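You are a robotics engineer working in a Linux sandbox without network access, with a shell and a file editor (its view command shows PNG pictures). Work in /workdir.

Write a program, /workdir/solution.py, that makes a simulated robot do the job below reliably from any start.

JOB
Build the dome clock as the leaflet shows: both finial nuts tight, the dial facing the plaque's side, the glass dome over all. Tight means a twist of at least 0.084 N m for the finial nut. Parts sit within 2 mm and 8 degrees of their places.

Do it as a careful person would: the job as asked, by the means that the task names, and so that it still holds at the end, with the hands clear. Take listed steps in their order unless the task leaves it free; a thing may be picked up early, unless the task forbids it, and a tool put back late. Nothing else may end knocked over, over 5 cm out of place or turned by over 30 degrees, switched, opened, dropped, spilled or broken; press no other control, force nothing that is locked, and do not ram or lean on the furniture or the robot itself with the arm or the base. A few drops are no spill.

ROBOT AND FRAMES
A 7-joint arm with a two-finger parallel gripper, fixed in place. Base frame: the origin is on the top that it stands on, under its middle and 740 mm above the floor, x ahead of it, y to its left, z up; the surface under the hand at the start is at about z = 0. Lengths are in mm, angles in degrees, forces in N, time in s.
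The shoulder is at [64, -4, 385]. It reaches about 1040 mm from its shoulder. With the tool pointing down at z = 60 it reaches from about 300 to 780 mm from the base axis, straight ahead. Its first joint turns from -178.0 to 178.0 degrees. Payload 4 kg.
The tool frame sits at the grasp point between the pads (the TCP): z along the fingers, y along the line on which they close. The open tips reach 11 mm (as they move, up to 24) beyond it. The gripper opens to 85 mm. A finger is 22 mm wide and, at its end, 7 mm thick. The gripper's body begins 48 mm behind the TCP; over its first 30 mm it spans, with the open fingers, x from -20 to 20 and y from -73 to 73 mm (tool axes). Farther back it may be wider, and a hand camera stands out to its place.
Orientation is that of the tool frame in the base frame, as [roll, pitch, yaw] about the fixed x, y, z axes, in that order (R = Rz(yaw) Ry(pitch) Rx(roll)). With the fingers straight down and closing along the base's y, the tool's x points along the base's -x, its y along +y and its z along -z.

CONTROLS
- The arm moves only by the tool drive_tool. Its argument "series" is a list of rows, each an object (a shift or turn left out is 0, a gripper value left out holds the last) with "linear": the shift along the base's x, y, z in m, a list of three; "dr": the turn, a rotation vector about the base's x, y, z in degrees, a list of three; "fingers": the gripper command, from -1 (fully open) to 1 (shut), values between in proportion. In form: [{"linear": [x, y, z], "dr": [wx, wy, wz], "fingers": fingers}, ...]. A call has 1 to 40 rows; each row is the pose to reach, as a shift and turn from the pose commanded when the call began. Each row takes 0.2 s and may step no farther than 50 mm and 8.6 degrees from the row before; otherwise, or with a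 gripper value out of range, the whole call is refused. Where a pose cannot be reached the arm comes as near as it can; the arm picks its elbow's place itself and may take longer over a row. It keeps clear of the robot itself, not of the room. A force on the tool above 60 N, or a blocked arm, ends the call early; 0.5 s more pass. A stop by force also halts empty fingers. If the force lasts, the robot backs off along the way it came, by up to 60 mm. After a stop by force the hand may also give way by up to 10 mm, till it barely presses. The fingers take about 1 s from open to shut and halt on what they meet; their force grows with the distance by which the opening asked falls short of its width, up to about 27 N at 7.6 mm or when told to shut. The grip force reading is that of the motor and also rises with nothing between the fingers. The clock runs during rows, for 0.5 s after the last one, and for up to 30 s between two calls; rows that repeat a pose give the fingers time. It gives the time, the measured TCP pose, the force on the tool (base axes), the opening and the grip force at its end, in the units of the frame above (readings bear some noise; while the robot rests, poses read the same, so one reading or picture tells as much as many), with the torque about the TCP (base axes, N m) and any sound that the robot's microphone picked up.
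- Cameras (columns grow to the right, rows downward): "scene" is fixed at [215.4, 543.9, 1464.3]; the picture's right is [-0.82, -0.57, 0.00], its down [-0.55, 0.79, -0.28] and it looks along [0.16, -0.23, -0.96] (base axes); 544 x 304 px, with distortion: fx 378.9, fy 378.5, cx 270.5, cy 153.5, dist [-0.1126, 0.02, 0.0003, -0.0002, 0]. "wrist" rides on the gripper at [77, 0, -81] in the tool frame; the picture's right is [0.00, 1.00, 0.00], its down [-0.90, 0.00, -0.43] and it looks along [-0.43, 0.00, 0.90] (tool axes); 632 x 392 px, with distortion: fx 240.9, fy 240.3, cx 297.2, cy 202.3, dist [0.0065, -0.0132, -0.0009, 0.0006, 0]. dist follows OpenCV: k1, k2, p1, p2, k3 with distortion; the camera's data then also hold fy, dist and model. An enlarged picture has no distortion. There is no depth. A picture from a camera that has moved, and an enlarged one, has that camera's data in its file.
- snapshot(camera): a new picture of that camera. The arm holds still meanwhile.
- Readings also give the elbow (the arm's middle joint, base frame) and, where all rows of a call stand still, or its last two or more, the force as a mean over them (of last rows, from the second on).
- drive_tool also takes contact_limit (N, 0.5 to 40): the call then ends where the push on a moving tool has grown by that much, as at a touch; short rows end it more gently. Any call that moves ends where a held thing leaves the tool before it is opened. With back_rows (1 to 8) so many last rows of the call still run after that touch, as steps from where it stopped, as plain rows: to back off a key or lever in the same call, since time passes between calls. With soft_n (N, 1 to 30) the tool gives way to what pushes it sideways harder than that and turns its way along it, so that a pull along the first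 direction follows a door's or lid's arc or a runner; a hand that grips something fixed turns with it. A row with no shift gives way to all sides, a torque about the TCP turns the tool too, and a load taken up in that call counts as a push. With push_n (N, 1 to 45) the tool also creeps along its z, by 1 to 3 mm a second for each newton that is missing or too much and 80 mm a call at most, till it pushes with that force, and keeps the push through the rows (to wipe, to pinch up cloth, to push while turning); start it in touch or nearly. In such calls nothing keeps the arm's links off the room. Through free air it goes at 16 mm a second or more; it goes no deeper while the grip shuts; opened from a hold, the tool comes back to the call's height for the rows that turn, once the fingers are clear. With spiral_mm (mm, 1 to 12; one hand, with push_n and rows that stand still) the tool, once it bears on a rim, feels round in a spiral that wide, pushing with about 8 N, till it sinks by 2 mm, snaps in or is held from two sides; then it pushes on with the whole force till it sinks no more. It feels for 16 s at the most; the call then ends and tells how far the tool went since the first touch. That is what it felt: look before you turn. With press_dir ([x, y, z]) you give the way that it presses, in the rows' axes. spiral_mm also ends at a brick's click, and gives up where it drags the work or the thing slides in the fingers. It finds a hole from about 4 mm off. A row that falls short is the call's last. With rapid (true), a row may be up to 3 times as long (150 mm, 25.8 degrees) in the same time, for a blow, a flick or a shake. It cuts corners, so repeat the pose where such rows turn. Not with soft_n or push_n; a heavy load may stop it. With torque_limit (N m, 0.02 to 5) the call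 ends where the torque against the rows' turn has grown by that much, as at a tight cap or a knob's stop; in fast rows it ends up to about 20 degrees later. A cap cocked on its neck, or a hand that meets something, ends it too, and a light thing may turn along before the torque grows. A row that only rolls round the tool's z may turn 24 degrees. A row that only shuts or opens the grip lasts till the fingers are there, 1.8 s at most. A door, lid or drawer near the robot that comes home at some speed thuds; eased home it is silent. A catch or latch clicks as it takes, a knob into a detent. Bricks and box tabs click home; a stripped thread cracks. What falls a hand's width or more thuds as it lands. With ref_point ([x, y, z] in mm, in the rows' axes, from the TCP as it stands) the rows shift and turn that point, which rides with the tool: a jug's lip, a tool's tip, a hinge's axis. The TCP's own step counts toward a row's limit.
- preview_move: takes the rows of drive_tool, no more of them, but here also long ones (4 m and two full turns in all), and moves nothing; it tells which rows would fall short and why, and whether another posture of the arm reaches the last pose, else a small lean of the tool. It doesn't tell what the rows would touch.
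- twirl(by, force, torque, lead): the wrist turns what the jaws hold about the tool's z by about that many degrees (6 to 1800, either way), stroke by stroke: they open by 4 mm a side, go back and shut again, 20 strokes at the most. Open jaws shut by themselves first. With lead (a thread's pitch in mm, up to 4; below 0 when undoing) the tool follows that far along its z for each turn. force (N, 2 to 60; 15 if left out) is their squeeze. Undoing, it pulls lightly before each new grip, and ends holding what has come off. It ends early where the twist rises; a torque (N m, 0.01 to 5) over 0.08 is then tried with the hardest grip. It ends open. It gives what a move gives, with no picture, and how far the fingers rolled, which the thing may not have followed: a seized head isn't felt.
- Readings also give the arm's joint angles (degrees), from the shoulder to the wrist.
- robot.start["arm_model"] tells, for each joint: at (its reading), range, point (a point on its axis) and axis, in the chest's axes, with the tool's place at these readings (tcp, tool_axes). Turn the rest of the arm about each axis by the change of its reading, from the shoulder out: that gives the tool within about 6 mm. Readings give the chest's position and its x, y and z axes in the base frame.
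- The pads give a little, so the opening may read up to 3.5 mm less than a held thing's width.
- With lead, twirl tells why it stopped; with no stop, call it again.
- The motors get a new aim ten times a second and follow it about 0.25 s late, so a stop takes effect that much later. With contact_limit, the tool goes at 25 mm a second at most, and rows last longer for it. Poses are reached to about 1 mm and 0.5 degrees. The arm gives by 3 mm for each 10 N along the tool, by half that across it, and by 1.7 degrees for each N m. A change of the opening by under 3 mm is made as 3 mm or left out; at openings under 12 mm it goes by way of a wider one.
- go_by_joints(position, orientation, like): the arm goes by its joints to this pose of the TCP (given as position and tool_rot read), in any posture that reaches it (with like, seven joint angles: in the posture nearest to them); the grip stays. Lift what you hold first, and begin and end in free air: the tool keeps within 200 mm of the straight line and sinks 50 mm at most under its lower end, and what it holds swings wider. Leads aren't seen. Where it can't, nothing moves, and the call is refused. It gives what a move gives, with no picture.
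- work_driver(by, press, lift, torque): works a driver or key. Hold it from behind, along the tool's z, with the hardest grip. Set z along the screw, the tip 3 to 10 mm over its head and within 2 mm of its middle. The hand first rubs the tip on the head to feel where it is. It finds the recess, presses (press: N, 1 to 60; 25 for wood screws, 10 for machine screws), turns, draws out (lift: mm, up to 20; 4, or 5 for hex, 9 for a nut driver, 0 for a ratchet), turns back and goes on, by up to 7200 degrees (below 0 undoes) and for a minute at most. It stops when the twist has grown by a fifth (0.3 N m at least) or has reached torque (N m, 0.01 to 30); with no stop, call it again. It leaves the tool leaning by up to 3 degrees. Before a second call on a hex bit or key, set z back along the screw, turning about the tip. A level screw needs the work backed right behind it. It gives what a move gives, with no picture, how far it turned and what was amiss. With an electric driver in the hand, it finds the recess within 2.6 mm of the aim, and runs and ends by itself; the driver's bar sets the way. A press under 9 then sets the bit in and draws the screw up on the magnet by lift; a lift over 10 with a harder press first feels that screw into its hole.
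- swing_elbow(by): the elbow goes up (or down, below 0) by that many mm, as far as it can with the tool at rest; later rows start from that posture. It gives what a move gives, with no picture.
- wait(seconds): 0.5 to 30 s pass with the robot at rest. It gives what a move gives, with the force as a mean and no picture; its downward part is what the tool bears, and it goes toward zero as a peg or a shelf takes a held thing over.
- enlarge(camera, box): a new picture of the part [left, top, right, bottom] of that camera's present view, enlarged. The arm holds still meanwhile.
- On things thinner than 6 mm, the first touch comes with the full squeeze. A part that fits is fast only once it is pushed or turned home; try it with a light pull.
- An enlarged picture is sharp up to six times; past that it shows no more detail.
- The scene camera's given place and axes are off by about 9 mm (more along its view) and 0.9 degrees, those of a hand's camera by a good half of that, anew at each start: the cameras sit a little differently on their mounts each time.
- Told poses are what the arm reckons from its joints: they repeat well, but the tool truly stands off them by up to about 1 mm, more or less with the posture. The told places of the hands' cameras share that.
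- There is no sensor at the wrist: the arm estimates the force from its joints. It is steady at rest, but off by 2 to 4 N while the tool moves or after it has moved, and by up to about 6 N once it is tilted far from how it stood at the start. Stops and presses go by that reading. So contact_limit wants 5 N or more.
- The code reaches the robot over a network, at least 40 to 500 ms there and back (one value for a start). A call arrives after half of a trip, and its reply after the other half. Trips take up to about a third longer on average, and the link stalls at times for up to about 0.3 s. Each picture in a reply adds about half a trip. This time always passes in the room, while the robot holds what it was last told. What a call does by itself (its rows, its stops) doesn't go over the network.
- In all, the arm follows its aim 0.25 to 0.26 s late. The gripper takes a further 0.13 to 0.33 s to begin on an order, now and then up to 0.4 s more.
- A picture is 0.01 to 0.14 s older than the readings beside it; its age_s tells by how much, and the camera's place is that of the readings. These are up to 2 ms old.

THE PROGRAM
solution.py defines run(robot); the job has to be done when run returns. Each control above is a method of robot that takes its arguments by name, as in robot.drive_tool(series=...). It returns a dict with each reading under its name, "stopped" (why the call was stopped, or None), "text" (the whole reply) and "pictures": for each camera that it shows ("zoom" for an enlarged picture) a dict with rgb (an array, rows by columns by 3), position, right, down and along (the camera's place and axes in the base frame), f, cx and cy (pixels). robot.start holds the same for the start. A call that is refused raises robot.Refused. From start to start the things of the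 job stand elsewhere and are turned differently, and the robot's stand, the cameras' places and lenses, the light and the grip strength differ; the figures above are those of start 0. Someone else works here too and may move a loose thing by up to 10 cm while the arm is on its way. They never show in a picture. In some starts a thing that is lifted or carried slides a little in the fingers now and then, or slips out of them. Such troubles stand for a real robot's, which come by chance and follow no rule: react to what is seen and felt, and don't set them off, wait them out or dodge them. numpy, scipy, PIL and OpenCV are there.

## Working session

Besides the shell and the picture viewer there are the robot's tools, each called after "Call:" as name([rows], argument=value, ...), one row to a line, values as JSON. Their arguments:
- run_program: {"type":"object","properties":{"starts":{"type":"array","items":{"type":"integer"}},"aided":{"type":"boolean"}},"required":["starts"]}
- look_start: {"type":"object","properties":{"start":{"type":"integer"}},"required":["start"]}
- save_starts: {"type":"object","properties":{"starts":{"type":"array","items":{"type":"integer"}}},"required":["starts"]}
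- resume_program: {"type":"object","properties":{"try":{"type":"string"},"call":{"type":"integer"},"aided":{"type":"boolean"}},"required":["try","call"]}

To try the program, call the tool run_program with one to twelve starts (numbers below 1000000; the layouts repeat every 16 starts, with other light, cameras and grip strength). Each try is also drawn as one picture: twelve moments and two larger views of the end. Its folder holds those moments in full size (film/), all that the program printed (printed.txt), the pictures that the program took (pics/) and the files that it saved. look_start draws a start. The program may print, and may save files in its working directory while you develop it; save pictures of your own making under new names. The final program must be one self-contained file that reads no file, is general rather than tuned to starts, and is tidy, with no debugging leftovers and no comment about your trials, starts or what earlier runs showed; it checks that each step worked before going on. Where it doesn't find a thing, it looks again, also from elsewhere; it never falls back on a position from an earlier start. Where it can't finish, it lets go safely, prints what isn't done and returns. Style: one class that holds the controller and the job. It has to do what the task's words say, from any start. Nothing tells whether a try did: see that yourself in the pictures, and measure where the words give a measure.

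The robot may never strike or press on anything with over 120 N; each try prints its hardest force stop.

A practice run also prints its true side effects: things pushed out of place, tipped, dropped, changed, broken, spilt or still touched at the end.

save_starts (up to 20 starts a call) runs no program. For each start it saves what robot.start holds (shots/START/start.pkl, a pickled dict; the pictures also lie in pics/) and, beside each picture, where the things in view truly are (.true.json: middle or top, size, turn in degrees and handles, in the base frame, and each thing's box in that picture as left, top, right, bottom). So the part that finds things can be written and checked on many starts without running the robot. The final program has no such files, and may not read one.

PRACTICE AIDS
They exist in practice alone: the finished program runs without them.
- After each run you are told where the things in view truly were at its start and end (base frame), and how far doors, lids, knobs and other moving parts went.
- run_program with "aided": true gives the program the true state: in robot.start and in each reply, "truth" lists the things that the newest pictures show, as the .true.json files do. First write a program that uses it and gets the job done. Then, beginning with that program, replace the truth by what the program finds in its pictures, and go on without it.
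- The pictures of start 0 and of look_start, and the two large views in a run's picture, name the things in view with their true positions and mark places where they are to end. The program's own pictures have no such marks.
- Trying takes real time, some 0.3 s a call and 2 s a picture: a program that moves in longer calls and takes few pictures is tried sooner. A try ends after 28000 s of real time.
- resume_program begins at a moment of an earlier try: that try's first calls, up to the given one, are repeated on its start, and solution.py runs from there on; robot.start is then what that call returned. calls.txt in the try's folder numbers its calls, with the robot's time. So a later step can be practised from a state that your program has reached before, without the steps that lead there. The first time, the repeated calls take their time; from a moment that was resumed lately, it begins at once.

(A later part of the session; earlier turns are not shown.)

```bash
cd /workdir && cat dev/p1.py dev/p2.py
```

```text
"""Builds the dome clock of the leaflet with a 7-joint arm, a parallel gripper and a hand camera.

Every part has a small solid model. The models are fitted to the edges in enlarged pictures, on the
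table, in the fingers and on the clock, and the same models keep the hand clear of its surroundings.
Lengths are in mm and angles in degrees; a pose is a 4 x 4 matrix in the robot's base frame.
"""
from functools import lru_cache
from itertools import combinations, product
from types import SimpleNamespace

import cv2
import numpy as np
import scipy.fft
from scipy import ndimage
from scipy.spatial import ConvexHull
from scipy.spatial.distance import cdist
from scipy.spatial.transform import Rotation

X, Y, Z = np.eye(3)


class Record(SimpleNamespace):
    """A bundle of named values that is equal only to itself."""

    __eq__, __hash__ = object.__eq__, object.__hash__


class Trouble(Exception):
    """A step did not go as planned."""


class NoWay(Trouble):
    """The arm has no clear way to a pose."""


# ---------------------------------------------------------------------------------------- poses

def unit(v):
    return np.asarray(v, float) / max(np.linalg.norm(v), 1e-12)


def shift(*v):
    """The pose that only translates, by a vector or by three numbers."""
    T = np.eye(4)
    T[:3, 3] = np.ravel(v)
    return T


def turn(axis, degrees=None):
    """The pose that only rotates, about an axis or by a rotation vector in degrees."""
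    T = np.eye(4)
    vector = np.radians(axis) if degrees is None else unit(axis) * np.radians(degrees)
    T[:3, :3] = cv2.Rodrigues(np.asarray(vector, float))[0]
    return T


def frame(x, z, origin=(0, 0, 0)):
    """The pose with this z axis and an x axis as near to the given one as can be."""
    T = shift(origin)
    z = unit(z)
    y = unit(np.cross(z, x))
    T[:3, :3] = np.column_stack([np.cross(y, z), y, z])
    return T


def swing(a, b):
    """The smallest rotation that takes direction a to direction b."""
    axis = np.cross(a, b)
    return turn(axis if np.linalg.norm(axis) > 1e-9 else np.cross(a, [0.6, 0.7, 0.4]), angle(a, b))


def inverse(T):
    U = np.eye(4)
    U[:3, :3] = T[:3, :3].T
    U[:3, 3] = -T[:3, :3].T @ T[:3, 3]
    return U


def placed(T, origin):
    """T with its origin put elsewhere."""
    return shift(np.asarray(origin, float) - T[:3, 3]) @ T


def carry(T, points):
    return np.asarray(points, float) @ T[:3, :3].T + T[:3, 3]


def twist(A, B):
    """The rotation vector, in degrees, that turns pose A into pose B."""
    return Rotation.from_matrix(B[:3, :3] @ A[:3, :3].T).as_rotvec(degrees=True)


def angle(a, b):
    return np.degrees(np.arccos(np.clip(unit(a) @ unit(b), -1, 1)))


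def bearing(v):
    return np.degrees(np.arctan2(v[1], v[0]))


def heading(degrees):
    return turn(Z, degrees)[:3, 0]


def wrap(degrees, period=360):
    return (degrees + period / 2) % period - period / 2


def pointing(towards, lean=0, origin=(0, 0, 0)):
    """The tool pointing down with its camera towards a bearing; a positive lean raises the camera."""
    return frame(heading(towards), -Z, origin) @ turn(Y, lean)


# --------------------------------------------------------------------------------- solid models

def lathe(*profile, at=np.eye(4), sides=36):
    """The corners of a convex solid of revolution with the profile (radius, height), ..."""
    a = np.arange(sides) * 2 * np.pi / sides
    grown = 1 + (np.pi / sides) ** 2 / 3
    return carry(at, [(r * grown * np.cos(t), r * grown * np.sin(t), z) for r, z in profile for t in a])


def prism(outline, low, high, at=np.eye(4)):
    return carry(at, [(x, y, z) for x, y in outline for z in (low, high)])


def block(x0, x1, y0, y1, z0, z1, at=np.eye(4)):
    return prism([(x0, y0), (x1, y0), (x1, y1), (x0, y1)], z0, z1, at)


def bore(at, radius, bevel=0.0, owner=0):
    """The rims of a hole that opens along the z axis of a pose, as (start, end, normal, owner) edges."""
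    a = np.arange(25) * 2 * np.pi / 24
    out = np.column_stack([np.cos(a), np.sin(a), 0 * a])
    rims = [(out * (radius + bevel), np.tile(Z, (25, 1)))]
    if bevel:
        rims.append((out * radius - Z * bevel, (Z - out) / np.sqrt(2)))
    return [(carry(at, p[:-1]), carry(at, p[1:]), n[:-1] @ at[:3, :3].T, owner) for p, n in rims]


def window(at, x, y):
    """The rim of a rectangular opening, given by half its sides, as edges like those of a bore."""
    corners = carry(at, [(x, y, 0), (-x, y, 0), (-x, -y, 0), (x, -y, 0)])
    return [(corners, np.roll(corners, 1, axis=0), np.tile(at[:3, 2], (4, 1)), 0)]


def model(solids, bores=(), glass=(), grain=2.5):
    """A model made of convex solids: their faces, their edges and points spread over their surface."""
    hulls, edges, cloud = [], [], []
    for index, corners in enumerate([*solids, *glass]):
        hull = ConvexHull(corners)
        normals = hull.equations[:, :3]
        face, side = np.nonzero(hull.neighbors > np.arange(len(normals))[:, None])
        other = hull.neighbors[face, side]
        bend = np.sum(normals[face] * normals[other], axis=1)
        ends = [corners[hull.simplices[face, (side + k) % 3]] for k in (1, 2)]
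        real = bend < 0.99999
        edges.append((ends[0][real], ends[1][real], normals[face][real], normals[other][real],
                      bend[real] < 0.95, np.full(real.sum(), index)))
        low, high = corners.min(axis=0), corners.max(axis=0)
        hulls.append(Record(corners=corners[hull.vertices], planes=np.unique(hull.equations.round(5), axis=0),
                            low=low, high=high, middle=(low + high) / 2, radius=np.linalg.norm(high - low) / 2,
                            opaque=index < len(solids)))
        triangles = corners[hull.simplices]
        steps = np.ceil(np.linalg.norm(triangles - np.roll(triangles, 1, axis=1), axis=2).max(axis=1) / grain)
        for n in np.unique(steps).astype(int):
            i, j = np.triu_indices(n + 1)
            cloud.append((np.column_stack([i, j - i, n - j]) / n @ triangles[steps == n]).reshape(-1, 3))
    for a, b, normal, owner in (rim for hole in bores for rim in hole):
        edges.append((a, b, normal, normal, np.ones(len(a), bool), np.full(len(a), owner)))
    a, b, left, right, sharp, owner = (np.concatenate(column) for column in zip(*edges))
    corners = np.concatenate([hull.corners for hull in hulls])
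    cloud = np.concatenate([corners, *cloud])
    cloud = cloud[np.unique(np.floor(cloud / grain) @ [1, 1e3, 1e6], return_index=True)[1]]
    middle = (corners.min(axis=0) + corners.max(axis=0)) / 2
    return Record(hulls=hulls, a=a, b=b, left=left, right=right, sharp=sharp, owner=owner, cloud=cloud,
                  corners=corners, middle=middle, radius=np.linalg.norm(corners - middle, axis=1).max())


def hidden(points, eye, shape, T=np.eye(4), margin=0.0, owner=None, glass=False):
    """Which of the points a model at pose T hides from the eye."""
    back = inverse(T)
    points, eye = carry(back, points), carry(back, eye)
    rays = eye - points
    covered = np.zeros(len(points), bool)
    length = np.sum(rays * rays, axis=1)

    def passing(body):
        along = np.clip(np.sum((body.middle - points) * rays, axis=1) / length, 0, 1)
        return np.linalg.norm(points + rays * along[:, None] - body.middle, axis=1) < body.radius + 2 * max(margin, 0)

    for index, hull in enumerate(shape.hulls if passing(shape).any() else ()):
        near = passing(hull) & ~covered & (owner != index)
        if (hull.opaque or glass) and near.any():
            slope = rays[near] @ hull.planes[:, :3].T
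            slope[np.abs(slope) < 1e-9] = 1e-9
            cut = (margin - points[near] @ hull.planes[:, :3].T - hull.planes[:, 3]) / slope
            enter = np.where(slope < 0, cut, 0).max(axis=1).clip(0, None)
            covered[near] = enter < np.where(slope > 0, cut, 1).min(axis=1).clip(None, 1)
    return covered


def touches(shape, T, cloud, margin, below):
    """Whether a model, at pose T or straight above it, comes within a margin of points not well below all of it."""
    corners = carry(T, shape.corners)
    low, high = corners.min(axis=0), corners.max(axis=0)
    near = cloud[cloud[:, 2] > low[2] - below]
    for axis in (0, 1):
        near = near[(near[:, axis] > low[axis] - 2 * margin) & (near[:, axis] < high[axis] + 2 * margin)]
    return len(near) > 0 and hidden(near, T[:3, 3] - 1e6 * Z, shape, T, margin, glass=True).any()


# ---------------------------------------------------------------------------------------- things

ROD, PIN_CIRCLE, PLATE_TOP, BOARD_TOP = 39.05, 22.0, 19.5, 9.0
OVER, FACING = turn(X, 180), turn(X, 90)
SIDES = (1, -1)


class Kind:
    """A kind of thing. Its origin lies on its axis, where it sits on the part below it.

    period: the turn about its axis that leaves it unchanged; 0 if it is round.
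    holds: where the pads take it, as (point, bearing of the closing axis, width, depths of the fingertips).
    rests: the attitudes in which to look for it, as (tilt, turn about its own axis).
    paint: for those of its solids that don't have its colour, how far they differ: 0 if uncertain, -1 if plainly.
    host, entry: the kind of part that guides it to its seat, and from how far above the seat.
    drops: from how high above its seat it may be let go.
    settles: the tilt from which it still comes to stand upright when it is let go.
    """

    def __init__(self, name, shape, period=0, holds=(), rests=((0, 0),), colour="brass", paint=(),
                 host=None, entry=0.0, drops=(0.7, 3), settles=5.0):
        self.name, self.shape, self.period, self.holds, self.rests = name, shape, period, holds, rests
        self.colour, self.paint = colour, dict(paint)
        self.host, self.entry, self.drops, self.settles = host, entry, drops, settles

    def nearest(self, goal, T):
        """Of the poses that its symmetry makes equal to a goal, the one nearest to pose T."""
        spin = bearing((inverse(goal) @ swing(T[:3, 2], goal[:3, 2]) @ T)[:3, 0])
        return goal @ turn(Z, spin - wrap(spin, self.period) if self.period else spin)

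    def variants(self, T):
        """Poses that its symmetry makes equal to pose T, among them those with a level y axis."""
        if not self.period:
            T = frame(Z if abs(T[2, 2]) < 0.999 else X, T[:3, 2], T[:3, 3])
        return [T @ turn(Z, spin) for spin in range(0, 360, self.period or 15)]


def tilts(*angles, spins=(0,)):
    return [(0, 0)] + [(tilt, spin) for tilt in angles for spin in spins]


def pin(radius, low, high, x=0.0, y=0.0, bevel=0.9):
    return lathe((radius, low), (radius, high - bevel), (radius - bevel, high), at=shift(x, y, 0), sides=20)


BASE = Kind("base", model(
    [lathe((64, 0), (64, 7), (58.1, 13.4), sides=72), lathe((49.3, 13.4), (49.3, 17.3), (47.75, PLATE_TOP), sides=72),
     pin(4, PLATE_TOP, 23.4), block(-17.1, 17.1, -65.7, -60, 0.6, 9)]
    + [pin(2.5, PLATE_TOP, 98.7, s * ROD, bevel=1.2) for s in SIDES]), 360)
CUP = Kind("guard cup", model(
    [lathe((10, 0), (10, 5)), lathe((12, 5), (12, 11.6), (11, 12.8))],
    [bore(shift(0, 0, 12.8), 2.75, 1.3, 1), bore(OVER, 4.3, 0.8)]),
    holds=[(8.3 * Z, 90, 23.5, (4.5, 3, 2))], rests=tilts(25, 45, 68, 90, 115, 150, 180),
    host=BASE, entry=3.9, drops=[0.7], settles=35)
CARRIER = Kind("pendulum carrier", model(
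    [lathe((1.7, 0), (2.5, 0.9), (2.5, 38)), lathe((7, 8), (7, 11.3), (5.5, 12.9)), pin(1.6, 51.8, 58, bevel=0.4),
     lathe((4.5, 37.8), (6.25, 39.3), (6.25, 50), (4.5, 51.8))]
    + [carry(turn(Z, a), solid) for a in (45, 135, 225, 315) for solid in (
        block(0, PIN_CIRCLE, -2.05, 2.05, 8.1, 10.4), pin(1.8, 10.6, 19.3, PIN_CIRCLE),
        lathe((4.95, 8), (4.95, 10.6), at=shift(PIN_CIRCLE, 0, 0), sides=24))]), 90,
    holds=[(44.5 * Z, spin, 12, (7, 4)) for spin in range(0, 90, 15)], rests=tilts(22, 45, 70, 90, 112, spins=(0, 45)),
    host=CUP, entry=8.0, settles=25)
BALL = Kind("pendulum ball", model(
    [lathe(*[(8.5 * np.sin(t), 7.5 - 8.5 * np.cos(t)) for t in np.linspace(0.49, 3.07, 18)])], [bore(OVER, 2.1, 0.8)]),
    holds=[(7.5 * Z, 90, 16, (4.5, 3, 2))], host=CARRIER, entry=8.7, drops=(2.5, 4), settles=10)
PLINTH = Kind("column plinth", model(
    [lathe((7.25, 0), (8.8, 1.7), (8.8, 8.3), (7.25, 10))], [bore(shift(0, 0, 10), 2.8, 0.9), bore(OVER, 2.8, 0.9)]),
    holds=[(5 * Z, 90, 16.5, (3.3, 2, 1))], rests=tilts(25, 46, 68, 90),
    host=BASE, entry=79.2, drops=(0.7, 3, 6, 9), settles=35)
COLUMN = Kind("fluted column", model(
    [lathe((5.87, 0), (5.87, 55.9)), lathe((6.25, 2.8), (6.25, 53.1))], [bore(shift(0, 0, 55.9), 2.8), bore(OVER, 2.8)]),
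    holds=[(45 * Z, 90, 12, (10, 3.5))], rests=tilts(75, 90), colour="ivory", host=BASE, entry=69.2, drops=(0.7, 3, 6, 9))
PLATFORM = Kind("platform", model(
    [prism([(s * (ROD + 8.05 * np.cos(t)), 8.05 * np.sin(t)) for s in SIDES for t in np.linspace(-1.31, 1.31, 11)]
           + [(s * 19.2, k * 13.05) for s in SIDES for k in SIDES], 0, 4)] + [pin(2, 4, 11.8, s * 12) for s in SIDES],
    [bore(shift(s * ROD, 0, 2) @ T @ shift(0, 0, 2), 2.75) for s in SIDES for T in (np.eye(4), OVER)]), 180,
    holds=[(2 * Z, 90, 26, (5, 0.5))], rests=tilts(15, spins=(0, 90)) + [(90, 90), (150, 90)],
    host=BASE, entry=13.2, drops=(0.7, 3, 6, 9), settles=60)
NUT = Kind("finial nut", model(
    [lathe((6.4, 0), (7.15, 0.8), (7.15, 10.3), (6.4, 11.1)), lathe((3, 11.1), (3, 13.3)),
     lathe((3.4, 13.3), (5, 14.2), (4.5, 17.2), (0.3, 25.3))], [bore(OVER, 2.75, 0.9)]),
    holds=[(5.5 * Z, 90, 13.5, (3.8, 2.5, 1.5))], rests=tilts(65, 90, 115), host=PLATFORM, entry=9.2, settles=25)
MOVEMENT = Kind("movement", model(
    [block(-22, 22, -12, 12, 0, 50), lathe((26, 13.5), (26, 16.3), at=shift(0, 0, 28.2) @ FACING, sides=48)],
    [bore(shift(s * 10, 0, 50), 1.95) for s in SIDES] + [bore(shift(s * 12, 0, 0) @ OVER, 2.25) for s in SIDES]
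    + [window(shift(s * 22, 0, 26) @ turn(Y, s * 90), 16, 10.4) for s in SIDES]
    + [bore(shift(0, -16.3, 28.2) @ FACING, 24.6, owner=1)]), 360,
    holds=[(46 * Z, side, 44, (13, 8)) for side in (0, 180)]
    + [(30 * Z - 2.15 * Y, side, 28.3, (7, 1)) for side in (90, 270)],
    rests=tilts(22, 68, 88, 110, spins=(0, 90, 180, 270)) + [(180, 0)], paint={1: -0.3},
    host=PLATFORM, entry=7.8, settles=15)
CREST = Kind("crest", model(
    [prism([(s * x, z) for s in SIDES for x, z in ((17, 0), (17, 4.8), (6.3, 12.5))], -2.05, 2.05, FACING),
     lathe((6.5, -1.98), (6.5, 1.98), at=shift(0, 0, 13) @ FACING)]
    + [lathe((5.05, -1.98), (5.05, 1.98), at=shift(s * 14, 0, 5) @ FACING) for s in SIDES]
    + [lathe((0.9, -6), (1.65, -5.2), (1.65, 0), at=shift(s * 10, 0, 0), sides=16) for s in SIDES],
    [bore(shift(x, 0, z) @ turn(X, s * 90) @ shift(0, 0, 2.1), r) for s in SIDES
     for x, z, r in ((0, 13, 3), (14, 5, 2), (-14, 5, 2))]), 180,
    holds=[(11 * Z, 90, 4, (5,)), (5 * Z, 0, 38, (3.5, 0.5))],
    rests=[(90, 90), (70, 90), (110, 90), (125, 0), (145, 0), (165, 0)],
    host=MOVEMENT, entry=6.0, drops=(0.7, 3, 3.9, 4.6), settles=0)
DOME = Kind("glass dome", model(
    [lathe((5.7, 154), (5.7, 163.5)), lathe((9.6, 163.5), (10.9, 164.8), (10.9, 174.4), (8, 177.8))],
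    glass=[lathe((51, 2.7), *[(51 * np.cos(t), 107 + 49 * np.sin(t)) for t in np.linspace(0, 1.45, 9)], sides=48),
           lathe((53.4, 0), (53.4, 2.7), sides=48)], grain=5),
    holds=[(169.5 * Z, 90, 21.5, (7,))], host=BASE, entry=146.0)
LEFT_BOARD = Kind("pendulum board", model(
    [block(-94.5, 94.5, -114.5, 114.5, 0, BOARD_TOP), pin(8, 9, 21, 47, -14.5), pin(3.7, 9, 12, 64.8, -84.5)]
    + [solid for x in (-69.3, -19.3) for solid in [pin(2.3, 9, 16, x, 26)] + [
        part for y in (-34.5, -84.5) for part in (pin(4.5, 9, 15, x, y), pin(1.7, 15, 22, x, y))]], grain=3.5), 360)
RIGHT_BOARD = Kind("movement board", model(
    [block(-74.5, 74.5, -114.5, 114.5, 0, BOARD_TOP)] + [pin(2.2, 9, 16, x, -89) for x in (-45.5, 4.5)]
    + [block(x - 3, x + 3, -38, -22, 9, 19) for x in (-27, 25)] + [pin(4, 9, 20, x, 29.7) for x in (33.3, 53.3)],
    grain=3.5), 360)
LEAFLET = Kind("leaflet", model(
    [prism([(0, 0), (0, 3.3), (151, 266), (193, 0)], -212, 212, frame(Y, X))], grain=7), 360)
STAND = Kind("stand", model(
    [lathe((111, 0), (111, 70)), block(-95, 122, -134, 217, 66, 101), lathe((36, 100), (36, 700), at=shift(-50, 165, 0)),
     lathe((46, 100), (46, 440), at=shift(60, 0, 0))], grain=6))
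HOLDERS = [(LEFT_BOARD, COLUMN, shift(-45.7, 85.5, 9)), (LEFT_BOARD, COLUMN, shift(29.3, 85.5, 9)),
           (RIGHT_BOARD, PLATFORM, shift(-0.9, -29.8, 19)), (RIGHT_BOARD, CREST, shift(43.3, 29.7, 20.1))]
PEDESTAL = np.array([47, -14.5, 21 - BOARD_TOP])  # the widest post of the pendulum board, and its height
BOARDS = (LEFT_BOARD, RIGHT_BOARD)
STEPS = ([(CUP, shift(0, 0, 19.5)), (CARRIER, shift(0, 0, 24.7))]
         + [(BALL, turn(Z, a) @ shift(PIN_CIRCLE, 0, 35.3)) for a in (45, 225, 135, 315)]
         + [(part, shift(s * ROD, 0, z)) for part, z in ((PLINTH, 19.5), (COLUMN, 29.5)) for s in SIDES]
         + [(PLATFORM, shift(0, 0, 85.5))] + [(NUT, shift(s * ROD, 0, 89.5)) for s in SIDES]
         + [(MOVEMENT, shift(0, 0, 89.5)), (CREST, shift(0, 0, 139.5)), (DOME, shift(0, 0, 13.7))])


# --------------------------------------------------------------------------------- hand and arm

SHOULDER = np.array([60.0, 0.0, 384.8])
UPPER_ARM, FOREARM, WRIST = 420.8, 314.3, 309.5
RANGES = np.array([160, 116, 90, 144, 150, 110, 163])
MAST = 86.0  # beyond this angle of the first joint the upper arm nears the mast on the robot's stand


def fingertip(gap):
    """How far the fingertips reach beyond the TCP at an opening."""
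    return np.sqrt(57.5 ** 2 - (gap / 2 - 5.7) ** 2) - 33


@lru_cache(None)
def hand(gap, whole=True):
    """The gripper in the tool frame, whole or only as far as its own camera sees it."""
    y, z = gap / 2, fingertip(gap)
    side = frame(Y, X)
    links = [([(y, z), (y + 7.5, z), (y + 7.5, z - 37.5), (y, z - 37.5)], 11),
             ([(y + 7, z - 7), (y + 13, z - 7), (y + 19, z - 35), (y + 7, z - 35)], 9),
             ([(y, z - 40), (y + 8, z - 36), (y + 17, z - 38), (y + 17, z - 50), (y + 1, z - 56)], 15),
             ([(y + 16, z - 41), (y + 31, z - 43), (y + 34, z - 52), (y / 5 + 63, z - 92), (30, -88)], 13),
             ([(y * 0.8 + 1, z * 0.75 - 51), (y * 0.8 + 14, z * 0.75 - 51), (24, -80), (5, -80)], 20)]
    solids = [prism([(s * a, b) for a, b in outline], -half, half, side) for outline, half in links for s in (1, -1)]
    solids.append(block(-20, 20, -40, 40, -80, -50))
    if whole:
        solids += [lathe((36, -74), (46, -105), (48, -355), sides=12), block(56, 108, -24, 24, -114, -70),
                   block(0, 77, -49, 49, -192, -130), block(-64, 0, -26, 26, -143, -103)]
    return model(solids, grain=50)


TIPS = model([prism([(s * x, z) for s in SIDES for x, z in ((10.9, -26.4), (10.9, 7.4), (8.4, 10.9))], k * a, k * b, FACING)
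              for k in SIDES for a, b in ((42.6, 44.1), (44.1, 49.2))], grain=50)  # of the wide open fingers


def excess(q):
    """By how much joint angles go beyond each of the limits within which the arm moves with ease."""
    return np.r_[np.abs(q) - RANGES, q[0] - MAST, 15 - q[3]]


def posture(T, near):
    """Joint angles, well within their ranges, that put the tool at a pose, and how awkward they are.

    There are none for a pose from which the wrist could not rise past the shoulder.
    """
    wrist = T[:3, 3] - WRIST * T[:3, 2] - SHOULDER
    span = np.linalg.norm(wrist)
    best = None, np.inf
    if span > 726 or np.linalg.norm(np.maximum(wrist, [-np.inf, -np.inf, 0])) < 262:
        return best
    elbow = np.degrees(np.arccos((span ** 2 - UPPER_ARM ** 2 - FOREARM ** 2) / (2 * UPPER_ARM * FOREARM)))
    for swivel in (0, 15, -15, 30, -30, 45, -45):
        bent = turn(Z, -swivel) @ turn(Y, elbow)
        v = UPPER_ARM * Z + FOREARM * bent[:3, 2]
        out = wrist[0] ** 2 + wrist[1] ** 2 - v[1] ** 2
        if out < 40 ** 2 or abs(swivel) > best[1]:
            continue
        first = bearing(wrist) - bearing([out ** 0.5, v[1]])
        second = bearing([wrist[2], out ** 0.5]) - bearing([v[2], v[0]])
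        rest = (turn(Z, first) @ turn(Y, second) @ bent)[:3, :3].T @ T[:3, :3] * [-1, -1, 1]
        a, b = bearing(rest[:, 2]), angle(rest[:, 2], Z)
        c = bearing(((turn(Z, a) @ turn(Y, b))[:3, :3].T @ rest)[:, 0])
        for fifth, sixth, seventh in ((-a, b, -c), (180 - a, -b, 180 - c)):
            q = wrap(np.array([first, second, swivel, elbow, fifth, sixth, seventh]))
            cost = abs(swivel) + 0.3 * abs(q[4]) + max(0, 12 - abs(q[5])) + 0.05 * np.abs(q - near).sum()
            if cost < best[1] and excess(q).max() < 0:
                best = q, cost
    return best[0], best[1] + 3 * max(0, elbow - 128)


def limbs(q):
    """The elbow's and the wrist's places and the tool's pose at some joint angles."""
    elbow = shift(SHOULDER) @ turn(Z, q[0]) @ turn(Y, q[1]) @ turn(Z, -q[2]) @ shift(Z * UPPER_ARM)
    wrist = elbow @ turn(Y, q[3]) @ turn(Z, -q[4]) @ shift(Z * FOREARM)
    return elbow[:3, 3], wrist[:3, 3], wrist @ turn(Y, q[5]) @ turn(Z, 180 - q[6]) @ shift(Z * WRIST)


def nudged(q, T):
    """Joint angles near to q that come close to a pose near to theirs."""
    for _ in range(3):
        here = limbs(q)[2]
        gaps = [np.r_[U[:3, 3] - here[:3, 3], 5 * twist(here, U)] for U in [T] + [limbs(q + e)[2] for e in np.eye(7)]]
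        q = q + np.linalg.lstsq(np.vstack([np.transpose(gaps[1:]), 0.5 * np.eye(7)]), np.r_[gaps[0], np.zeros(7)])[0]
    return q


def legs(start, end):
    """The joint angles that part a move into legs which are short and hardly sag."""
    for count in range(int(np.abs(end - start).max() / 70) + 1, 10):
        joints = np.linspace(start, end, 2 * count + 1)
        heights = np.array([limbs(q)[2][2, 3] for q in joints])
        if np.all(heights[1::2] > np.minimum(heights[:-1:2], heights[2::2]) - 30):
            break
    return joints[2::2]


def passes(elbow, wrist, cloud):
    """Whether the forearm stays clear of a cloud of points, leaving out those on the robot's own stand."""
    points = cloud[(cloud[:, 2] > min(elbow[2], wrist[2]) - 60) & (np.hypot(cloud[:, 0], cloud[:, 1]) > 220)] - wrist
    along = np.clip(points @ unit(elbow - wrist), 0, FOREARM)
    return not np.any(np.linalg.norm(points - along[:, None] * unit(elbow - wrist), axis=1) < 60)
```

```bash
cd /workdir && cat dev/p5.py
```

```text
# ------------------------------------------------------------------------------------ the worker

SEEN, SURE = 0.22, 0.35  # shares of the edges of a model that have to be confirmed
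EMPTY = 1.0
MARGIN = 12.0
LOOSE_TOP, ALL_TOP = 84.0, 292.0
SIGHT = unit([-0.57, 0, 0.82])
TORQUES, STROKE, PITCH = [0.125] * 17 + [0.105] * 13, 150, 0.8
DOME_ENTRY = 6.1
LEVEL = (30, 30, 0.05, 0.02, 0.02, 15)


class Thing:
    """Something on the table. Its seat is its pose on the clock's base, once it has been put there."""

    def __init__(self, kind, pose):
        self.kind, self.pose, self.seat = kind, pose, None
        self.staged = False


class Clockmaker:
    """Controls the arm and builds the clock."""

    def __init__(self, robot):
        self.robot = robot
        self.held = self.grip = None
        self.read(robot.start)
        self.lenses = robot.start["pictures"]
        self.lens = self.lenses["wrist"]
        self.mount = inverse(self.tool) @ camera_pose(self.lens)
        self.mounts = []
        self.correction = self.mat = np.eye(4)
        self.table, self.wall = np.array([-np.inf, np.inf]), np.inf
        self.things = [Thing(STAND, np.eye(4))]
        self.floor = 0.0
        self.lost, self.shunned = [], []
        self.dice = np.random.default_rng(1)

    # ------------------------------------------------------------------------------- moving

    def read(self, reply, aim=None):
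        """Takes in a reply. The aim is the pose that the arm is now told to hold, if it got there."""
        self.tool = shift(reply["position"])
        self.tool[:3, :3] = Rotation.from_euler("xyz", reply["tool_rot"], degrees=True).as_matrix()
        self.gap = reply["finger_gap"]
        self.joints = np.array(reply["joint angles"], float)
        self.force = np.array(reply["contact_force"], float)
        stopped = reply.get("stopped")
        if aim is not None and not stopped and np.linalg.norm(aim[:3, 3] - self.tool[:3, 3]) > 5:
            stopped = "it fell short"
        if stopped and aim is not None:
            self.shunned.append(aim)
        self.aim = self.tool if stopped or aim is None else aim
        thing = self.held
        if thing and (stopped or self.gap > EMPTY):
            thing.pose = self.tool @ self.grip.hold
        if thing and self.gap <= EMPTY:
            self.held = self.grip = None
            self.lose(thing)
            raise Trouble(f"the {thing.kind.name} slipped out of the fingers")
        return stopped

    def glide(self, goal, step=25.0, **options):
        """Moves the tool along a straight line. Returns why it was stopped, if it was."""
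        way, rotation = goal[:3, 3] - self.aim[:3, 3], twist(self.aim, goal)
        count = min(38, int(max(np.linalg.norm(way) / step, np.linalg.norm(rotation) / 6)) + 1)
        shares = np.minimum(np.arange(1, count + 3) / count, 1)
        rows = [{"linear": (way * s / 1000).tolist(), "dr": (rotation * s).tolist()} for s in shares]
        return self.read(self.robot.drive_tool(series=rows, **options), goal)

    def lower(self, goal, step):
        """Glides until the tool touches something. The force reading is rough, so a touch has to be felt twice."""
        return self.glide(goal, step, contact_limit=7) and self.glide(goal, step, contact_limit=7)

    def misgivings(self, T):
        """A cost for a pose of the tool that is like those which it has failed to get to."""
        return 40 * sum(np.linalg.norm((T - U)[:2, 3]) < 30 and np.abs(T - U)[:3, :3].max() < 0.3 for U in self.shunned)

    def rise(self, height, step=25.0):
        self.check(self.glide(shift(Z * height) @ self.aim, step))

    def withdraw(self):
        """Rises until the fingers can open and shut freely."""
        cloud = self.obstacles()
        for height in range(0, 240, 15):
            if all(self.clear(shift(Z * height) @ self.aim, gap, cloud, grip=self.grip, leeway=np.inf) for gap in (10, 50, 85)):
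                break
        if height:
            self.glide(shift(Z * height) @ self.aim)

    def open_to(self, gap):
        if abs(gap - self.gap) > 1.5:
            self.read(self.robot.drive_tool(series=[{"fingers": float(np.clip(1 - gap / 42.5, -1, 1))}]), self.aim)

    def obstacles(self, but=()):
        """Points on everything that the hand has to keep clear of."""
        return np.concatenate([carry(thing.pose, thing.kind.shape.cloud) for thing in self.things
                               if thing is not self.held and thing not in but])

    def over_table(self, points, margin):
        """Which points lie over the known part of the table, grown by a margin, and short of the wall behind it."""
        local = carry(inverse(self.mat), points)[..., :2]
        return np.all((local > self.table[0] - margin) & (local < self.table[1] + margin), axis=-1) & (local[..., 1] < self.wall)

    def bodies(self, tool, gap, grip):
        """The model, the pose and the corners of the hand, and of the held thing if its grip is given."""
        bodies = [(hand(round(gap)), tool)] + ([(self.held.kind.shape, tool @ grip.hold)] if grip else [])
        return [(shape, T, carry(T, shape.corners)) for shape, T in bodies]

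    def overstep(self, corners):
        """How far some points stick out of the room that the hand may use."""
        local = carry(inverse(self.mat), corners)[:, :2]
        off_table = np.maximum(self.table[0] - local, local - self.table[1]).max() - 100
        near_arm = np.minimum(85 - np.linalg.norm((corners - SHOULDER)[:, :2], axis=1), corners[:, 2] - 90).max()
        return max(off_table, near_arm, local[:, 1].max() - self.wall, self.floor - corners[:, 2].min())

    def clear(self, tool, gap, cloud, margin=MARGIN, below=MARGIN, grip=None, leeway=0.0):
        """Whether the hand, and the held thing if its grip is given, can come straight down to a pose."""
        return not any(np.any(corners[:, 2] - below < self.support(corners, 2)) or self.overstep(corners) > leeway
                       or touches(shape, T, cloud, margin, below) for shape, T, corners in self.bodies(tool, gap, grip))

    def stand_off(self, T, cloud):
        """Where to rise from a pose or to come down to it: at the pose itself or, close to the robot, farther out."""
        out = (T[:3, 3] - SHOULDER) * [1, 1, 0]
        for _ in range(int(190 - np.linalg.norm(out)) // 10 if T[2, 3] < 150 else 0):
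            farther = shift(10 * unit(out) + 4 * Z) @ T
            if not self.clear(farther, self.gap, cloud, 1, 1, self.grip, np.inf):
                break
            T = farther
        return T

    def station(self, joints, tool):
        """A pose that the arm may pass on its way, with the joint angles there."""
        overstep = max(self.overstep(corners) for _, _, corners in self.bodies(tool, self.gap, self.grip))
        return Record(joints=joints, tool=tool, overstep=overstep)

    def lifts(self, T, joints, cloud):
        """The clear stations straight above a pose, as high as the arm rises with ease."""
        stations, allowed = [], np.maximum(excess(joints) + 2, -3)
        for height in np.arange(0, max(520 - T[2, 3], 1), 25):
            above = shift(Z * height) @ T
            joints, previous = nudged(joints, above), joints
            strain = np.max(excess(joints) - allowed)
            awkward = strain > 0 or np.abs(joints - previous).max() > 25 or joints[5] * previous[5] < 25
            if strain > 8 or awkward and stations and stations[-1].overstep <= 0:
                break
            if self.clear(above, self.gap, cloud, grip=self.grip, leeway=np.inf):
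                stations.append(self.station(joints, above))
        least = min((station.overstep for station in stations), default=0)
        return [station for station in stations if station.overstep <= max(least + 3, 0)]

    def passage(self, a, b, cloud, margin=MARGIN):
        """Whether the arm stays clear while its joints go straight from one station to another."""
        leeway = max(a.overstep, b.overstep, -5) + 5
        count = np.abs(b.joints - a.joints).max() / 3 + np.linalg.norm(b.tool[:3, 3] - a.tool[:3, 3]) / 12
        for share in np.arange(1, count + 2) * 0.618034 % 1:
            elbow, wrist, tool = limbs(a.joints + share * (b.joints - a.joints))
            if not (self.clear(tool, self.gap, cloud, margin, margin, self.grip, leeway) and passes(elbow, wrist, cloud)):
                return False
        return True

    def direct(self, ups, downs, cloud):
        """The lowest pair of stations, one out of each of two lists, with a clear passage between them."""
        for level in sorted(station.tool[2, 3] for station in ups + downs):
            pair = [next((s for s in stations if s.tool[2, 3] >= level), stations[-1]) for stations in (ups, downs)]
            if self.passage(*pair, cloud):
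                return pair

    def detour(self, ups, downs, cloud):
        """A clear way from one of some stations to one of some others, by stations picked at random."""
        def apart(a, b):
            return np.linalg.norm(a.joints - b.joints)

        vias = []
        for first, second, elbow, lean, last in self.dice.uniform([-120, -20, 45, -15, -160], [80, 45, 125, 50, 160], (250, 5)):
            joints = np.array([first, second, 0, elbow, 0, 180 - second - elbow - lean, last])
            tool = limbs(joints)[2]
            if excess(joints).max() < 0 and self.clear(tool, self.gap, cloud, grip=self.grip):
                vias.append(self.station(joints, tool))
        trees = [[[station] for station in stations[::-3]] for stations in (ups, downs)]
        for via in sorted(vias, key=lambda via: apart(via, ups[-1]) + apart(via, downs[-1])):
            links = [next((way + [via] for way in sorted(tree, key=lambda way: apart(way[-1], via))[:4]
                           if self.passage(way[-1], via, cloud)), None) for tree in trees]
            if all(links):
                return links[0] + links[1][-2::-1]
            for tree, link in zip(trees, links):
                tree += [link] if link else []

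    def follow(self, start, way, cloud):
        """Rises by way of a pose to the first of some stations and passes the others. Tells whether the arm complied."""
        for T in (start, way[0].tool):
            stopped = np.linalg.norm(T[:3, 3] - self.aim[:3, 3]) > 1.5 and self.glide(T)
            if stopped:
                self.check("force" in stopped and stopped)
                return False
        way = [self.station(nudged(self.joints, self.aim), self.aim)] + way[1:]
        if not self.passage(way[0], way[1], cloud, MARGIN - 4):
            return False
        for joints in np.concatenate([legs(a.joints, b.joints) for a, b in zip(way, way[1:])]):
            tool = limbs(joints)[2]
            orientation = Rotation.from_matrix(tool[:3, :3]).as_euler("xyz", degrees=True)
            try:
                reply = self.robot.go_by_joints(position=tool[:3, 3].tolist(), orientation=orientation.tolist(),
                                                like=joints.tolist())
            except self.robot.Refused:
                return False
            self.check(self.read(reply, tool))
        return True

    def travel(self, goal):
        """Goes up, across and down to a pose, clear of everything that is known."""
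        cloud = self.obstacles()
        end = self.stand_off(goal, cloud)
        for setbacks in range(6):
            start, joints = self.stand_off(self.aim, cloud), posture(end, self.joints)[0]
            ups = self.lifts(start, self.joints, cloud)[:1 if setbacks % 2 else None]
            downs = [] if joints is None else self.lifts(end, joints, cloud)
            way = ups and downs and (setbacks < 2 and self.direct(ups, downs, cloud) or self.detour(ups, downs, cloud))
            if way and self.follow(start, way, cloud):
                for T in [goal] if end is goal else [end, goal]:
                    self.check(self.glide(T))
                return
            if not way and not setbacks % 2:
                break
        self.shunned.append(goal)
        raise NoWay("there is no clear way for the arm")

    def reach(self, goal):
        """Travels to a pose if there is a clear way to it, and tells whether there was."""
        try:
            self.travel(goal)
        except NoWay:
            return False
        return True

    def check(self, stopped):
        if stopped:
            raise Trouble(f"a move was stopped: {stopped}")

    # ------------------------------------------------------------------------------ looking

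    def picture(self, box=None, camera="wrist"):
        """An undistorted view of a box of a camera's picture, or of all of it."""
        height, width = self.lenses[camera]["rgb"].shape[:2]
        box = [0, 0, width, height] if box is None else [int(v) for v in box]
        shot = self.robot.enlarge(camera=camera, box=box)["pictures"]["zoom"]
        told = camera_pose(shot)
        on_hand = camera == "wrist"
        if on_hand:
            self.mounts.append(inverse(self.tool) @ told)
            self.tool = told @ inverse(self.mount)
        return Record(rgb=np.asarray(shot["rgb"]), told=told, pose=told @ self.correction if on_hand else told,
                      f=shot["f"], centre=np.array([shot["cx"], shot["cy"]]),
                      blockers=[(hand(round(self.gap), False), self.tool, 0.8)] if on_hand else [])

    def close_up(self, place, size):
        """An enlarged view of what lies within some distance of a place."""
        lens = Record(pose=self.tool @ self.mount @ self.correction, f=self.lens["f"],
                      centre=np.array([self.lens["cx"], self.lens["cy"]]))
        pixel, depth = project(lens, place)
        whole = np.array(self.lens["rgb"].shape[1::-1])
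        half = whole * np.clip(size * lens.f / depth / whole[1], 1 / 12, 1 / 2)
        pixel = np.clip(pixel, half, whole - half)
        return self.picture(np.r_[pixel - half, pixel + half])

    def look(self, place, size, count, slant, distance, but=(), seen=()):
        """Enlarged views of a place from several sides, if possible at a slant from the vertical and at a distance."""
        cloud, others = self.obstacles(), self.others(*but)
        target = place + size / 3 * np.array([[0, 0, 0], X, -X, Y, -Y])
        options = []
        for towards, lean, farther in product(range(0, 360, 15), range(-40, 61, 10), (1, 1.25, 1.6)):
            T = pointing(towards, lean)
            sight = T[:3, :3] @ SIGHT
            T = placed(T, place - farther * distance * sight - T[:3, :3] @ self.mount[:3, 3])
            cost = abs(angle(sight, -Z) - slant) + 30 * (farther - 1) + 0.2 * max(lean, 0)
            if cost < 60:
                joints, awkward = posture(T, self.joints)
                options += [(cost + 0.3 * awkward, T, sight, joints)] * (joints is not None)
        views, apart, failures = [], 1.6 * slant * np.sin(np.pi / max(count, 3)), 0
        while options and len(views) < count and failures < 8:
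            sights = [place - view.pose[:3, 3] for view in [*seen, *views]]
            options.sort(key=lambda o: -o[0] - 0.03 * np.abs(o[3] - self.joints).sum() - self.misgivings(o[1])
                         - sum(max(0.0, apart - angle(o[2], sight)) for sight in sights))
            while options:
                _, T, _, _ = options.pop()
                eye = carry(T, self.mount[:3, 3])
                if (self.clear(T, self.gap, cloud, grip=self.grip)
                        and not any(hidden(target, eye, shape, at).sum() > 1 for shape, at, _ in others)):
                    if self.reach(T):
                        views.append(self.close_up(place, size))
                    else:
                        failures += 1
                    break
        return views

    def overlook(self, place, towards, height=340):
        """Takes the hand high over a place, or as near to that as it comes with ease. Tells whether it got there."""
        out = (np.asarray(place) - SHOULDER) * [1, 1, 0]
        place = SHOULDER * [1, 1, 0] + unit(out) * np.clip(np.linalg.norm(out), 310, 620) + Z * height
        poses = [pointing(towards + extra, 0, place) for extra in (0, 15, -15, 30, -30)]
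        poses.sort(key=lambda T: posture(T, self.joints)[1] + angle(T[:3, 0], heading(towards)) / 2)
        return any(self.reach(T) for T in poses)

    def survey(self):
        """Pictures of the whole work place from above everything on it."""
        stations = [(x, -50 * s, 90 * s) for s in SIDES for x in (-260, 0, 260)] + [(-100, 0, 0), (100, 0, 180)]
        stations = [(carry(self.mat, [x, y, 0]), bearing(self.mat[:3, 0]) + towards) for x, y, towards in stations]
        stations.sort(key=lambda station: wrap(station[1] - bearing(station[0] - SHOULDER)))
        views, aside = [], self.dice.uniform(-25, 25, 3) * [1, 1, 0]
        self.floor = ALL_TOP
        for place, towards in stations:
            if self.overlook(place + aside, towards):
                views += [self.picture(box) for box in self.tiles()]
        self.floor = 0.0
        return views

    def get_bearings(self):
        """Finds the work mat, surveys the table and calibrates the hand camera. Returns the views of the survey."""
        self.floor = ALL_TOP
        self.open_to(85)
        wide = [self.picture(camera="scene"), self.picture()]
        away = shift(SHOULDER) @ turn(Z, min(MAST - 15 - self.joints[0], 0)) @ shift(-SHOULDER)
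        self.glide(shift(Z * (360 - self.aim[2, 3])) @ away @ self.aim)
        centre = find_mat(wide)[0][:3, 3]
        for extra in (120, 0, -120):
            self.overlook(centre, bearing(centre - SHOULDER) + extra, 360)
            wide.append(self.picture())
        self.mat, self.wood = find_mat(wide)
        views = wide[2:] + self.survey()
        mount = np.mean(self.mounts[:4] + self.mounts[4::4], axis=0)
        self.mount = frame(mount[:3, 0], mount[:3, 2], mount[:3, 3])
        self.correction, spots = calibrate(views)
        self.table = np.percentile((spots - self.mat[:2, 3]) @ self.mat[:2, :2], [0.3, 99.7], axis=0)
        for view in views:
            view.pose = view.told @ self.correction
        self.sight_fingers(views[6::4])
        return views

    def sight_fingers(self, views):
        """Refines the hand camera's calibration by where some views show the wide open fingers."""
        camera = self.mount @ self.correction
        fits = [fit(TIPS, np.eye(4), [Record(rgb=view.rgb, f=view.f, centre=view.centre, pose=camera, blockers=[])],
                    (), (2, 1.2, 0.7, 0.35, 0.2), (3, 3, 3, 0.01, 0.01, 0.01), count=400) for view in views]
        offsets = [T[:3, 3] * [1, 0, 1] for T, share, _ in fits if share > 0.4]
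        if len(offsets) > 2:
            self.correction = inverse(self.mount) @ shift(-np.median(offsets, axis=0)) @ camera

    def tiles(self):
        """The whole picture of the hand camera, and three boxes that show its clear part twice as large."""
        height, width = self.lens["rgb"].shape[:2]
        corners = [(0, 0.08 * height), (0.45 * width, 0.08 * height), (0.22 * width, 0.4 * height)]
        return [None] + [(x, y, x + width / 2, y + height / 2) for x, y in corners]

    # ------------------------------------------------------------------------ knowing the place

    def others(self, *but):
        """The known things that may hide something, as models, poses and margins."""
        return [(thing.kind.shape, thing.pose, -0.5 if thing.kind in BOARDS else 1.0) for thing in self.things
                if thing is not self.held and thing not in but]

    def support(self, points, margin=0.0):
        """The height of what things would lie on at some points: the table, a board or the plate of the clock's base."""
        height = np.zeros(np.shape(points)[:-1])
        for thing in self.things:
            if thing.kind is BASE:
                height[np.linalg.norm((points - thing.pose[:3, 3])[..., :2], axis=-1) < 47 + margin] = PLATE_TOP
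            if thing.kind in BOARDS:
                local = np.abs(carry(inverse(thing.pose), points)[..., :2])
                height[np.all(local < thing.kind.shape.hulls[0].high[:2] + margin, axis=-1)] = BOARD_TOP
        return height

    def the(self, kind):
        """The one thing of a kind."""
        for thing in self.things:
            if thing.kind is kind:
                return thing
        raise Trouble(f"the {kind.name} has not been found")

    def clock(self):
        """The base and the parts that are seated on it."""
        return [thing for thing in self.things if thing.seat is not None]

    def missing(self):
        """The kinds of the parts whose places aren't known, one for each part."""
        kinds = [BASE] + [kind for kind, _ in STEPS]
        for thing in self.things:
            if thing.kind in kinds:
                kinds.remove(thing.kind)
        return kinds

    def standing(self, kind, T, views, slack=LEVEL):
        """The pose of a thing that stands near pose T, and the share of its edges that the views confirm."""
        views = best_views(views, carry(T, kind.shape.middle), self.others())
        return fit(kind.shape, T, views, self.others(), (6, 3, 1.5, 0.8), slack, count=300)[:2]

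    def find_boards(self, views):
        """Finds the two boards, and the parts that stand in their holders."""
        points = grid(-420, 421, -138, 139, 3.0, BOARD_TOP, self.mat)
        scores = consensus(views, "wood", self.wood, points, self.others())
        for board in BOARDS:
            a, b = board.shape.hulls[0].high[:2]
            options = []
            for T in patches(scores, points, lambda x, y: np.maximum(abs(x) - a, abs(y) - b), 10, range(-90, 90, 4)):
                for spin in (0, 180):
                    pose, share = self.standing(board, T @ turn(Z, spin), views)
                    parts = [(part, *self.standing(part, pose @ at, views)) for owner, part, at in HOLDERS if owner is board]
                    options.append((share + np.mean([part[2] for part in parts]), pose, parts))
            _, pose, parts = max(options, key=lambda option: option[0])
            self.things += [Thing(board, pose)] + [Thing(part, T) for part, T, share in parts if share > SEEN]
            scores[self.support(points) > 0] = -1

    def find_leaflet(self, views):
        points = grid(-520, 520, -480, 480, 3.0, 0, self.mat)
        scores = consensus(views, "paper", self.wood, points, self.others())
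        guesses = patches(scores, points, lambda x, y: np.maximum(abs(x) - 212, np.where(y < 20, -y, 99)), 20,
                          range(-40, 41, 2))
        pose, _ = max((self.standing(LEAFLET, T, views) for T in guesses), key=lambda option: option[1])
        self.things.append(Thing(LEAFLET, pose))
        self.wall = carry(inverse(self.mat) @ pose, LEAFLET.shape.corners)[:, 1].max()

    def find_dome(self, views, points):
        """Looks for the dome by its knob. It stands level, or askew with its rim on something low."""
        knob = DOME.holds[0][0]
        scores = consensus(views, "brass", self.wood, points + knob, self.others())
        options = []
        for T in patches(scores, points, lambda x, y: np.hypot(x, y) - 11, 10, [0]):
            options += [self.standing(DOME, shift(Z * height) @ T, views) for height in (0, BOARD_TOP)]
            for degrees in range(0, 360, 45):
                askew = shift(knob + 9 * Z) @ T @ turn(heading(degrees), 7) @ shift(-knob)
                pose, share = self.standing(DOME, askew, views, (30, 30, 10, 5, 5, 0.1))
                options.append((pose, share * (angle(pose[:3, 2], Z) > 2)))
        pose, share = max(options, key=lambda option: option[1])
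        if share > SEEN:
            self.things.append(Thing(DOME, pose))

    def find_base(self, views, points):
        """Looks for the clock's base by its brass plate and its plaque."""
        points = points + Z * PLATE_TOP
        scores = consensus(views, "brass", self.wood, points, self.others())
        for T in patches(scores, points, lambda x, y: np.hypot(x, y) - 48, 12, [0]):
            T = self.standing(BASE, T, views)[0]
            ring = np.array([[T[:3, 3] + 63 * heading(degrees) + 8 * Z for degrees in range(360)]])
            plaque = ndimage.uniform_filter1d(consensus(views, "brass", self.wood, ring)[0], 33, mode="wrap").argmax()
            pose, share = self.standing(BASE, shift(T[:3, 3]) @ turn(Z, plaque + 90), views)
            if share > SEEN:
                self.things.append(Thing(BASE, pose))
                self.things[-1].seat = np.eye(4)
                return

    def find_clock(self):
        """Finds the base again after it has been moved, with all that is on it."""
        base, clock = self.the(BASE), self.clock()
        self.floor = 50 + max(-lowest(thing.kind.shape, OVER @ thing.pose) for thing in clock)
        views = self.look(base.pose[:3, 3], 190, 4, 22, 450, but=self.things)
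        self.floor = 0.0
        rest = [thing for thing in self.things if thing not in clock]
        self.things = list(rest)
        self.find_base(views, grid(-200, 200, -200, 200, 2.5, 0, base.pose))
        found, self.things = self.clock(), rest + clock
        if found:
            self.note(base, found[0].pose)

    def blobs(self, views, points, colour):
        """Where the views agree on a colour that no known thing explains, as middles and areas, largest first."""
        scores = consensus(views, colour, self.wood, points + (7 + self.support(points))[..., None] * Z, self.others())
        scores[~self.over_table(points, 15)] = -1
        labels, count = ndimage.label(ndimage.gaussian_filter(scores, 0.8) > -0.3)
        cell = np.linalg.norm(points[0, 1] - points[0, 0]) ** 2
        found = [(points[labels == label].mean(axis=0), np.sum(labels == label) * cell) for label in range(1, count + 1)
                 if scores[labels == label].max() > 0]
        return sorted((blob for blob in found if blob[1] > 45), key=lambda blob: -blob[1])

    def admit(self, found, enough):
        """Notes a thing that has been recognised, if enough of its edges were seen, and returns it."""
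        if found and found.share > max(enough, 0.31 * (found.kind is COLUMN)):
            if found.kind in (BALL, PLINTH, COLUMN) and found.pose[2, 2] < 0:
                found.pose = found.pose @ shift(2 * found.kind.shape.middle) @ OVER
            self.things.append(Thing(found.kind, found.pose))
            return self.things[-1]

    def identify(self, spot, kinds):
        """Looks closely at a spot and notes which of some kinds of thing is there."""
        size, others = 8 + 1.3 * max(kind.shape.radius for kind in kinds), self.others()
        views = self.look(spot + (0.4 * size + self.support(spot)) * Z, size, 3, 40, 215)
        if len(views) > 1:
            guesses = [found for kind, height in product(kinds, {float(self.support(spot, 12 * s)) for s in SIDES})
                       for found in by_colour(kind, spot + Z * height, views, others, self.wood)]
            holders = [(kind, self.the(board).pose @ at) for board, kind, at in HOLDERS if kind in kinds]
            hints = [(kind, T) for kind, T in holders if np.linalg.norm(T[:3, 3] - spot) < 40]
            return self.admit(recognise(guesses, hints, views, others), SEEN)

    def scan_clock(self):
        """Looks for a missing part on the flat tops of the clock, against which it shows only by its edges."""
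        base = self.the(BASE)
        tops = [(thing.pose, hull.high) for thing in self.clock() if thing.kind in (BASE, PLATFORM, MOVEMENT)
                for hull in thing.kind.shape.hulls if min(hull.high[:2]) > 10]
        spots = [carry(T, corner * [x / 2, y / 2, 1]) for T, corner in tops for x, y in product(SIDES, SIDES)]
        middle = np.mean(spots, axis=0) + 10 * Z
        views = self.look(middle, 50 + middle[2] / 2, 6, 35, 200 + middle[2], but=self.clock())
        if len(views) > 2:
            guesses = [found for kind in dict.fromkeys(self.missing()) if kind is not DOME for spot in spots
                       for found in by_edges(kind, spot, views, self.others(base))]
            self.admit(recognise(guesses, [], views, self.others()), SURE)

    def scan(self, views, points):
        """Looks for the missing parts wherever the views show something new, within a grid of points on the table."""
        if BASE in self.missing():
            self.find_base(views, points)
        if DOME in self.missing():
            self.find_dome(views, points)
        empty = [np.full(3, np.inf)]
        self.floor = LOOSE_TOP
        for colour in ["brass"] * 3 + ["ivory"]:
            if any(kind.colour == colour for kind in self.missing()):
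                for spot, area in self.blobs(views, points, colour)[:20]:
                    kinds = [kind for kind in dict.fromkeys(self.missing()) if kind not in (BASE, DOME)
                             and kind.colour == colour and (kind is COLUMN or 0.33 * kind.shape.radius ** 2 < area)]
                    if kinds and cdist([spot], empty).min() > 5 and not self.identify(spot, kinds):
                        empty.append(spot)
        self.floor = 0.0

    def whole_table(self):
        return grid(-620, 620, -480, 480, 2.5, 0, self.mat)

    def take_stock(self):
        """Finds everything on the table, with further surveys if something is missing."""
        if len(self.things) == 1:
            views = self.get_bearings()
            self.find_leaflet(views)
            self.find_base(views, self.whole_table())
            self.find_boards(views)
            self.scan(views, self.whole_table())
        for _ in range(2):
            if self.missing():
                self.scan(self.survey(), self.whole_table())
```

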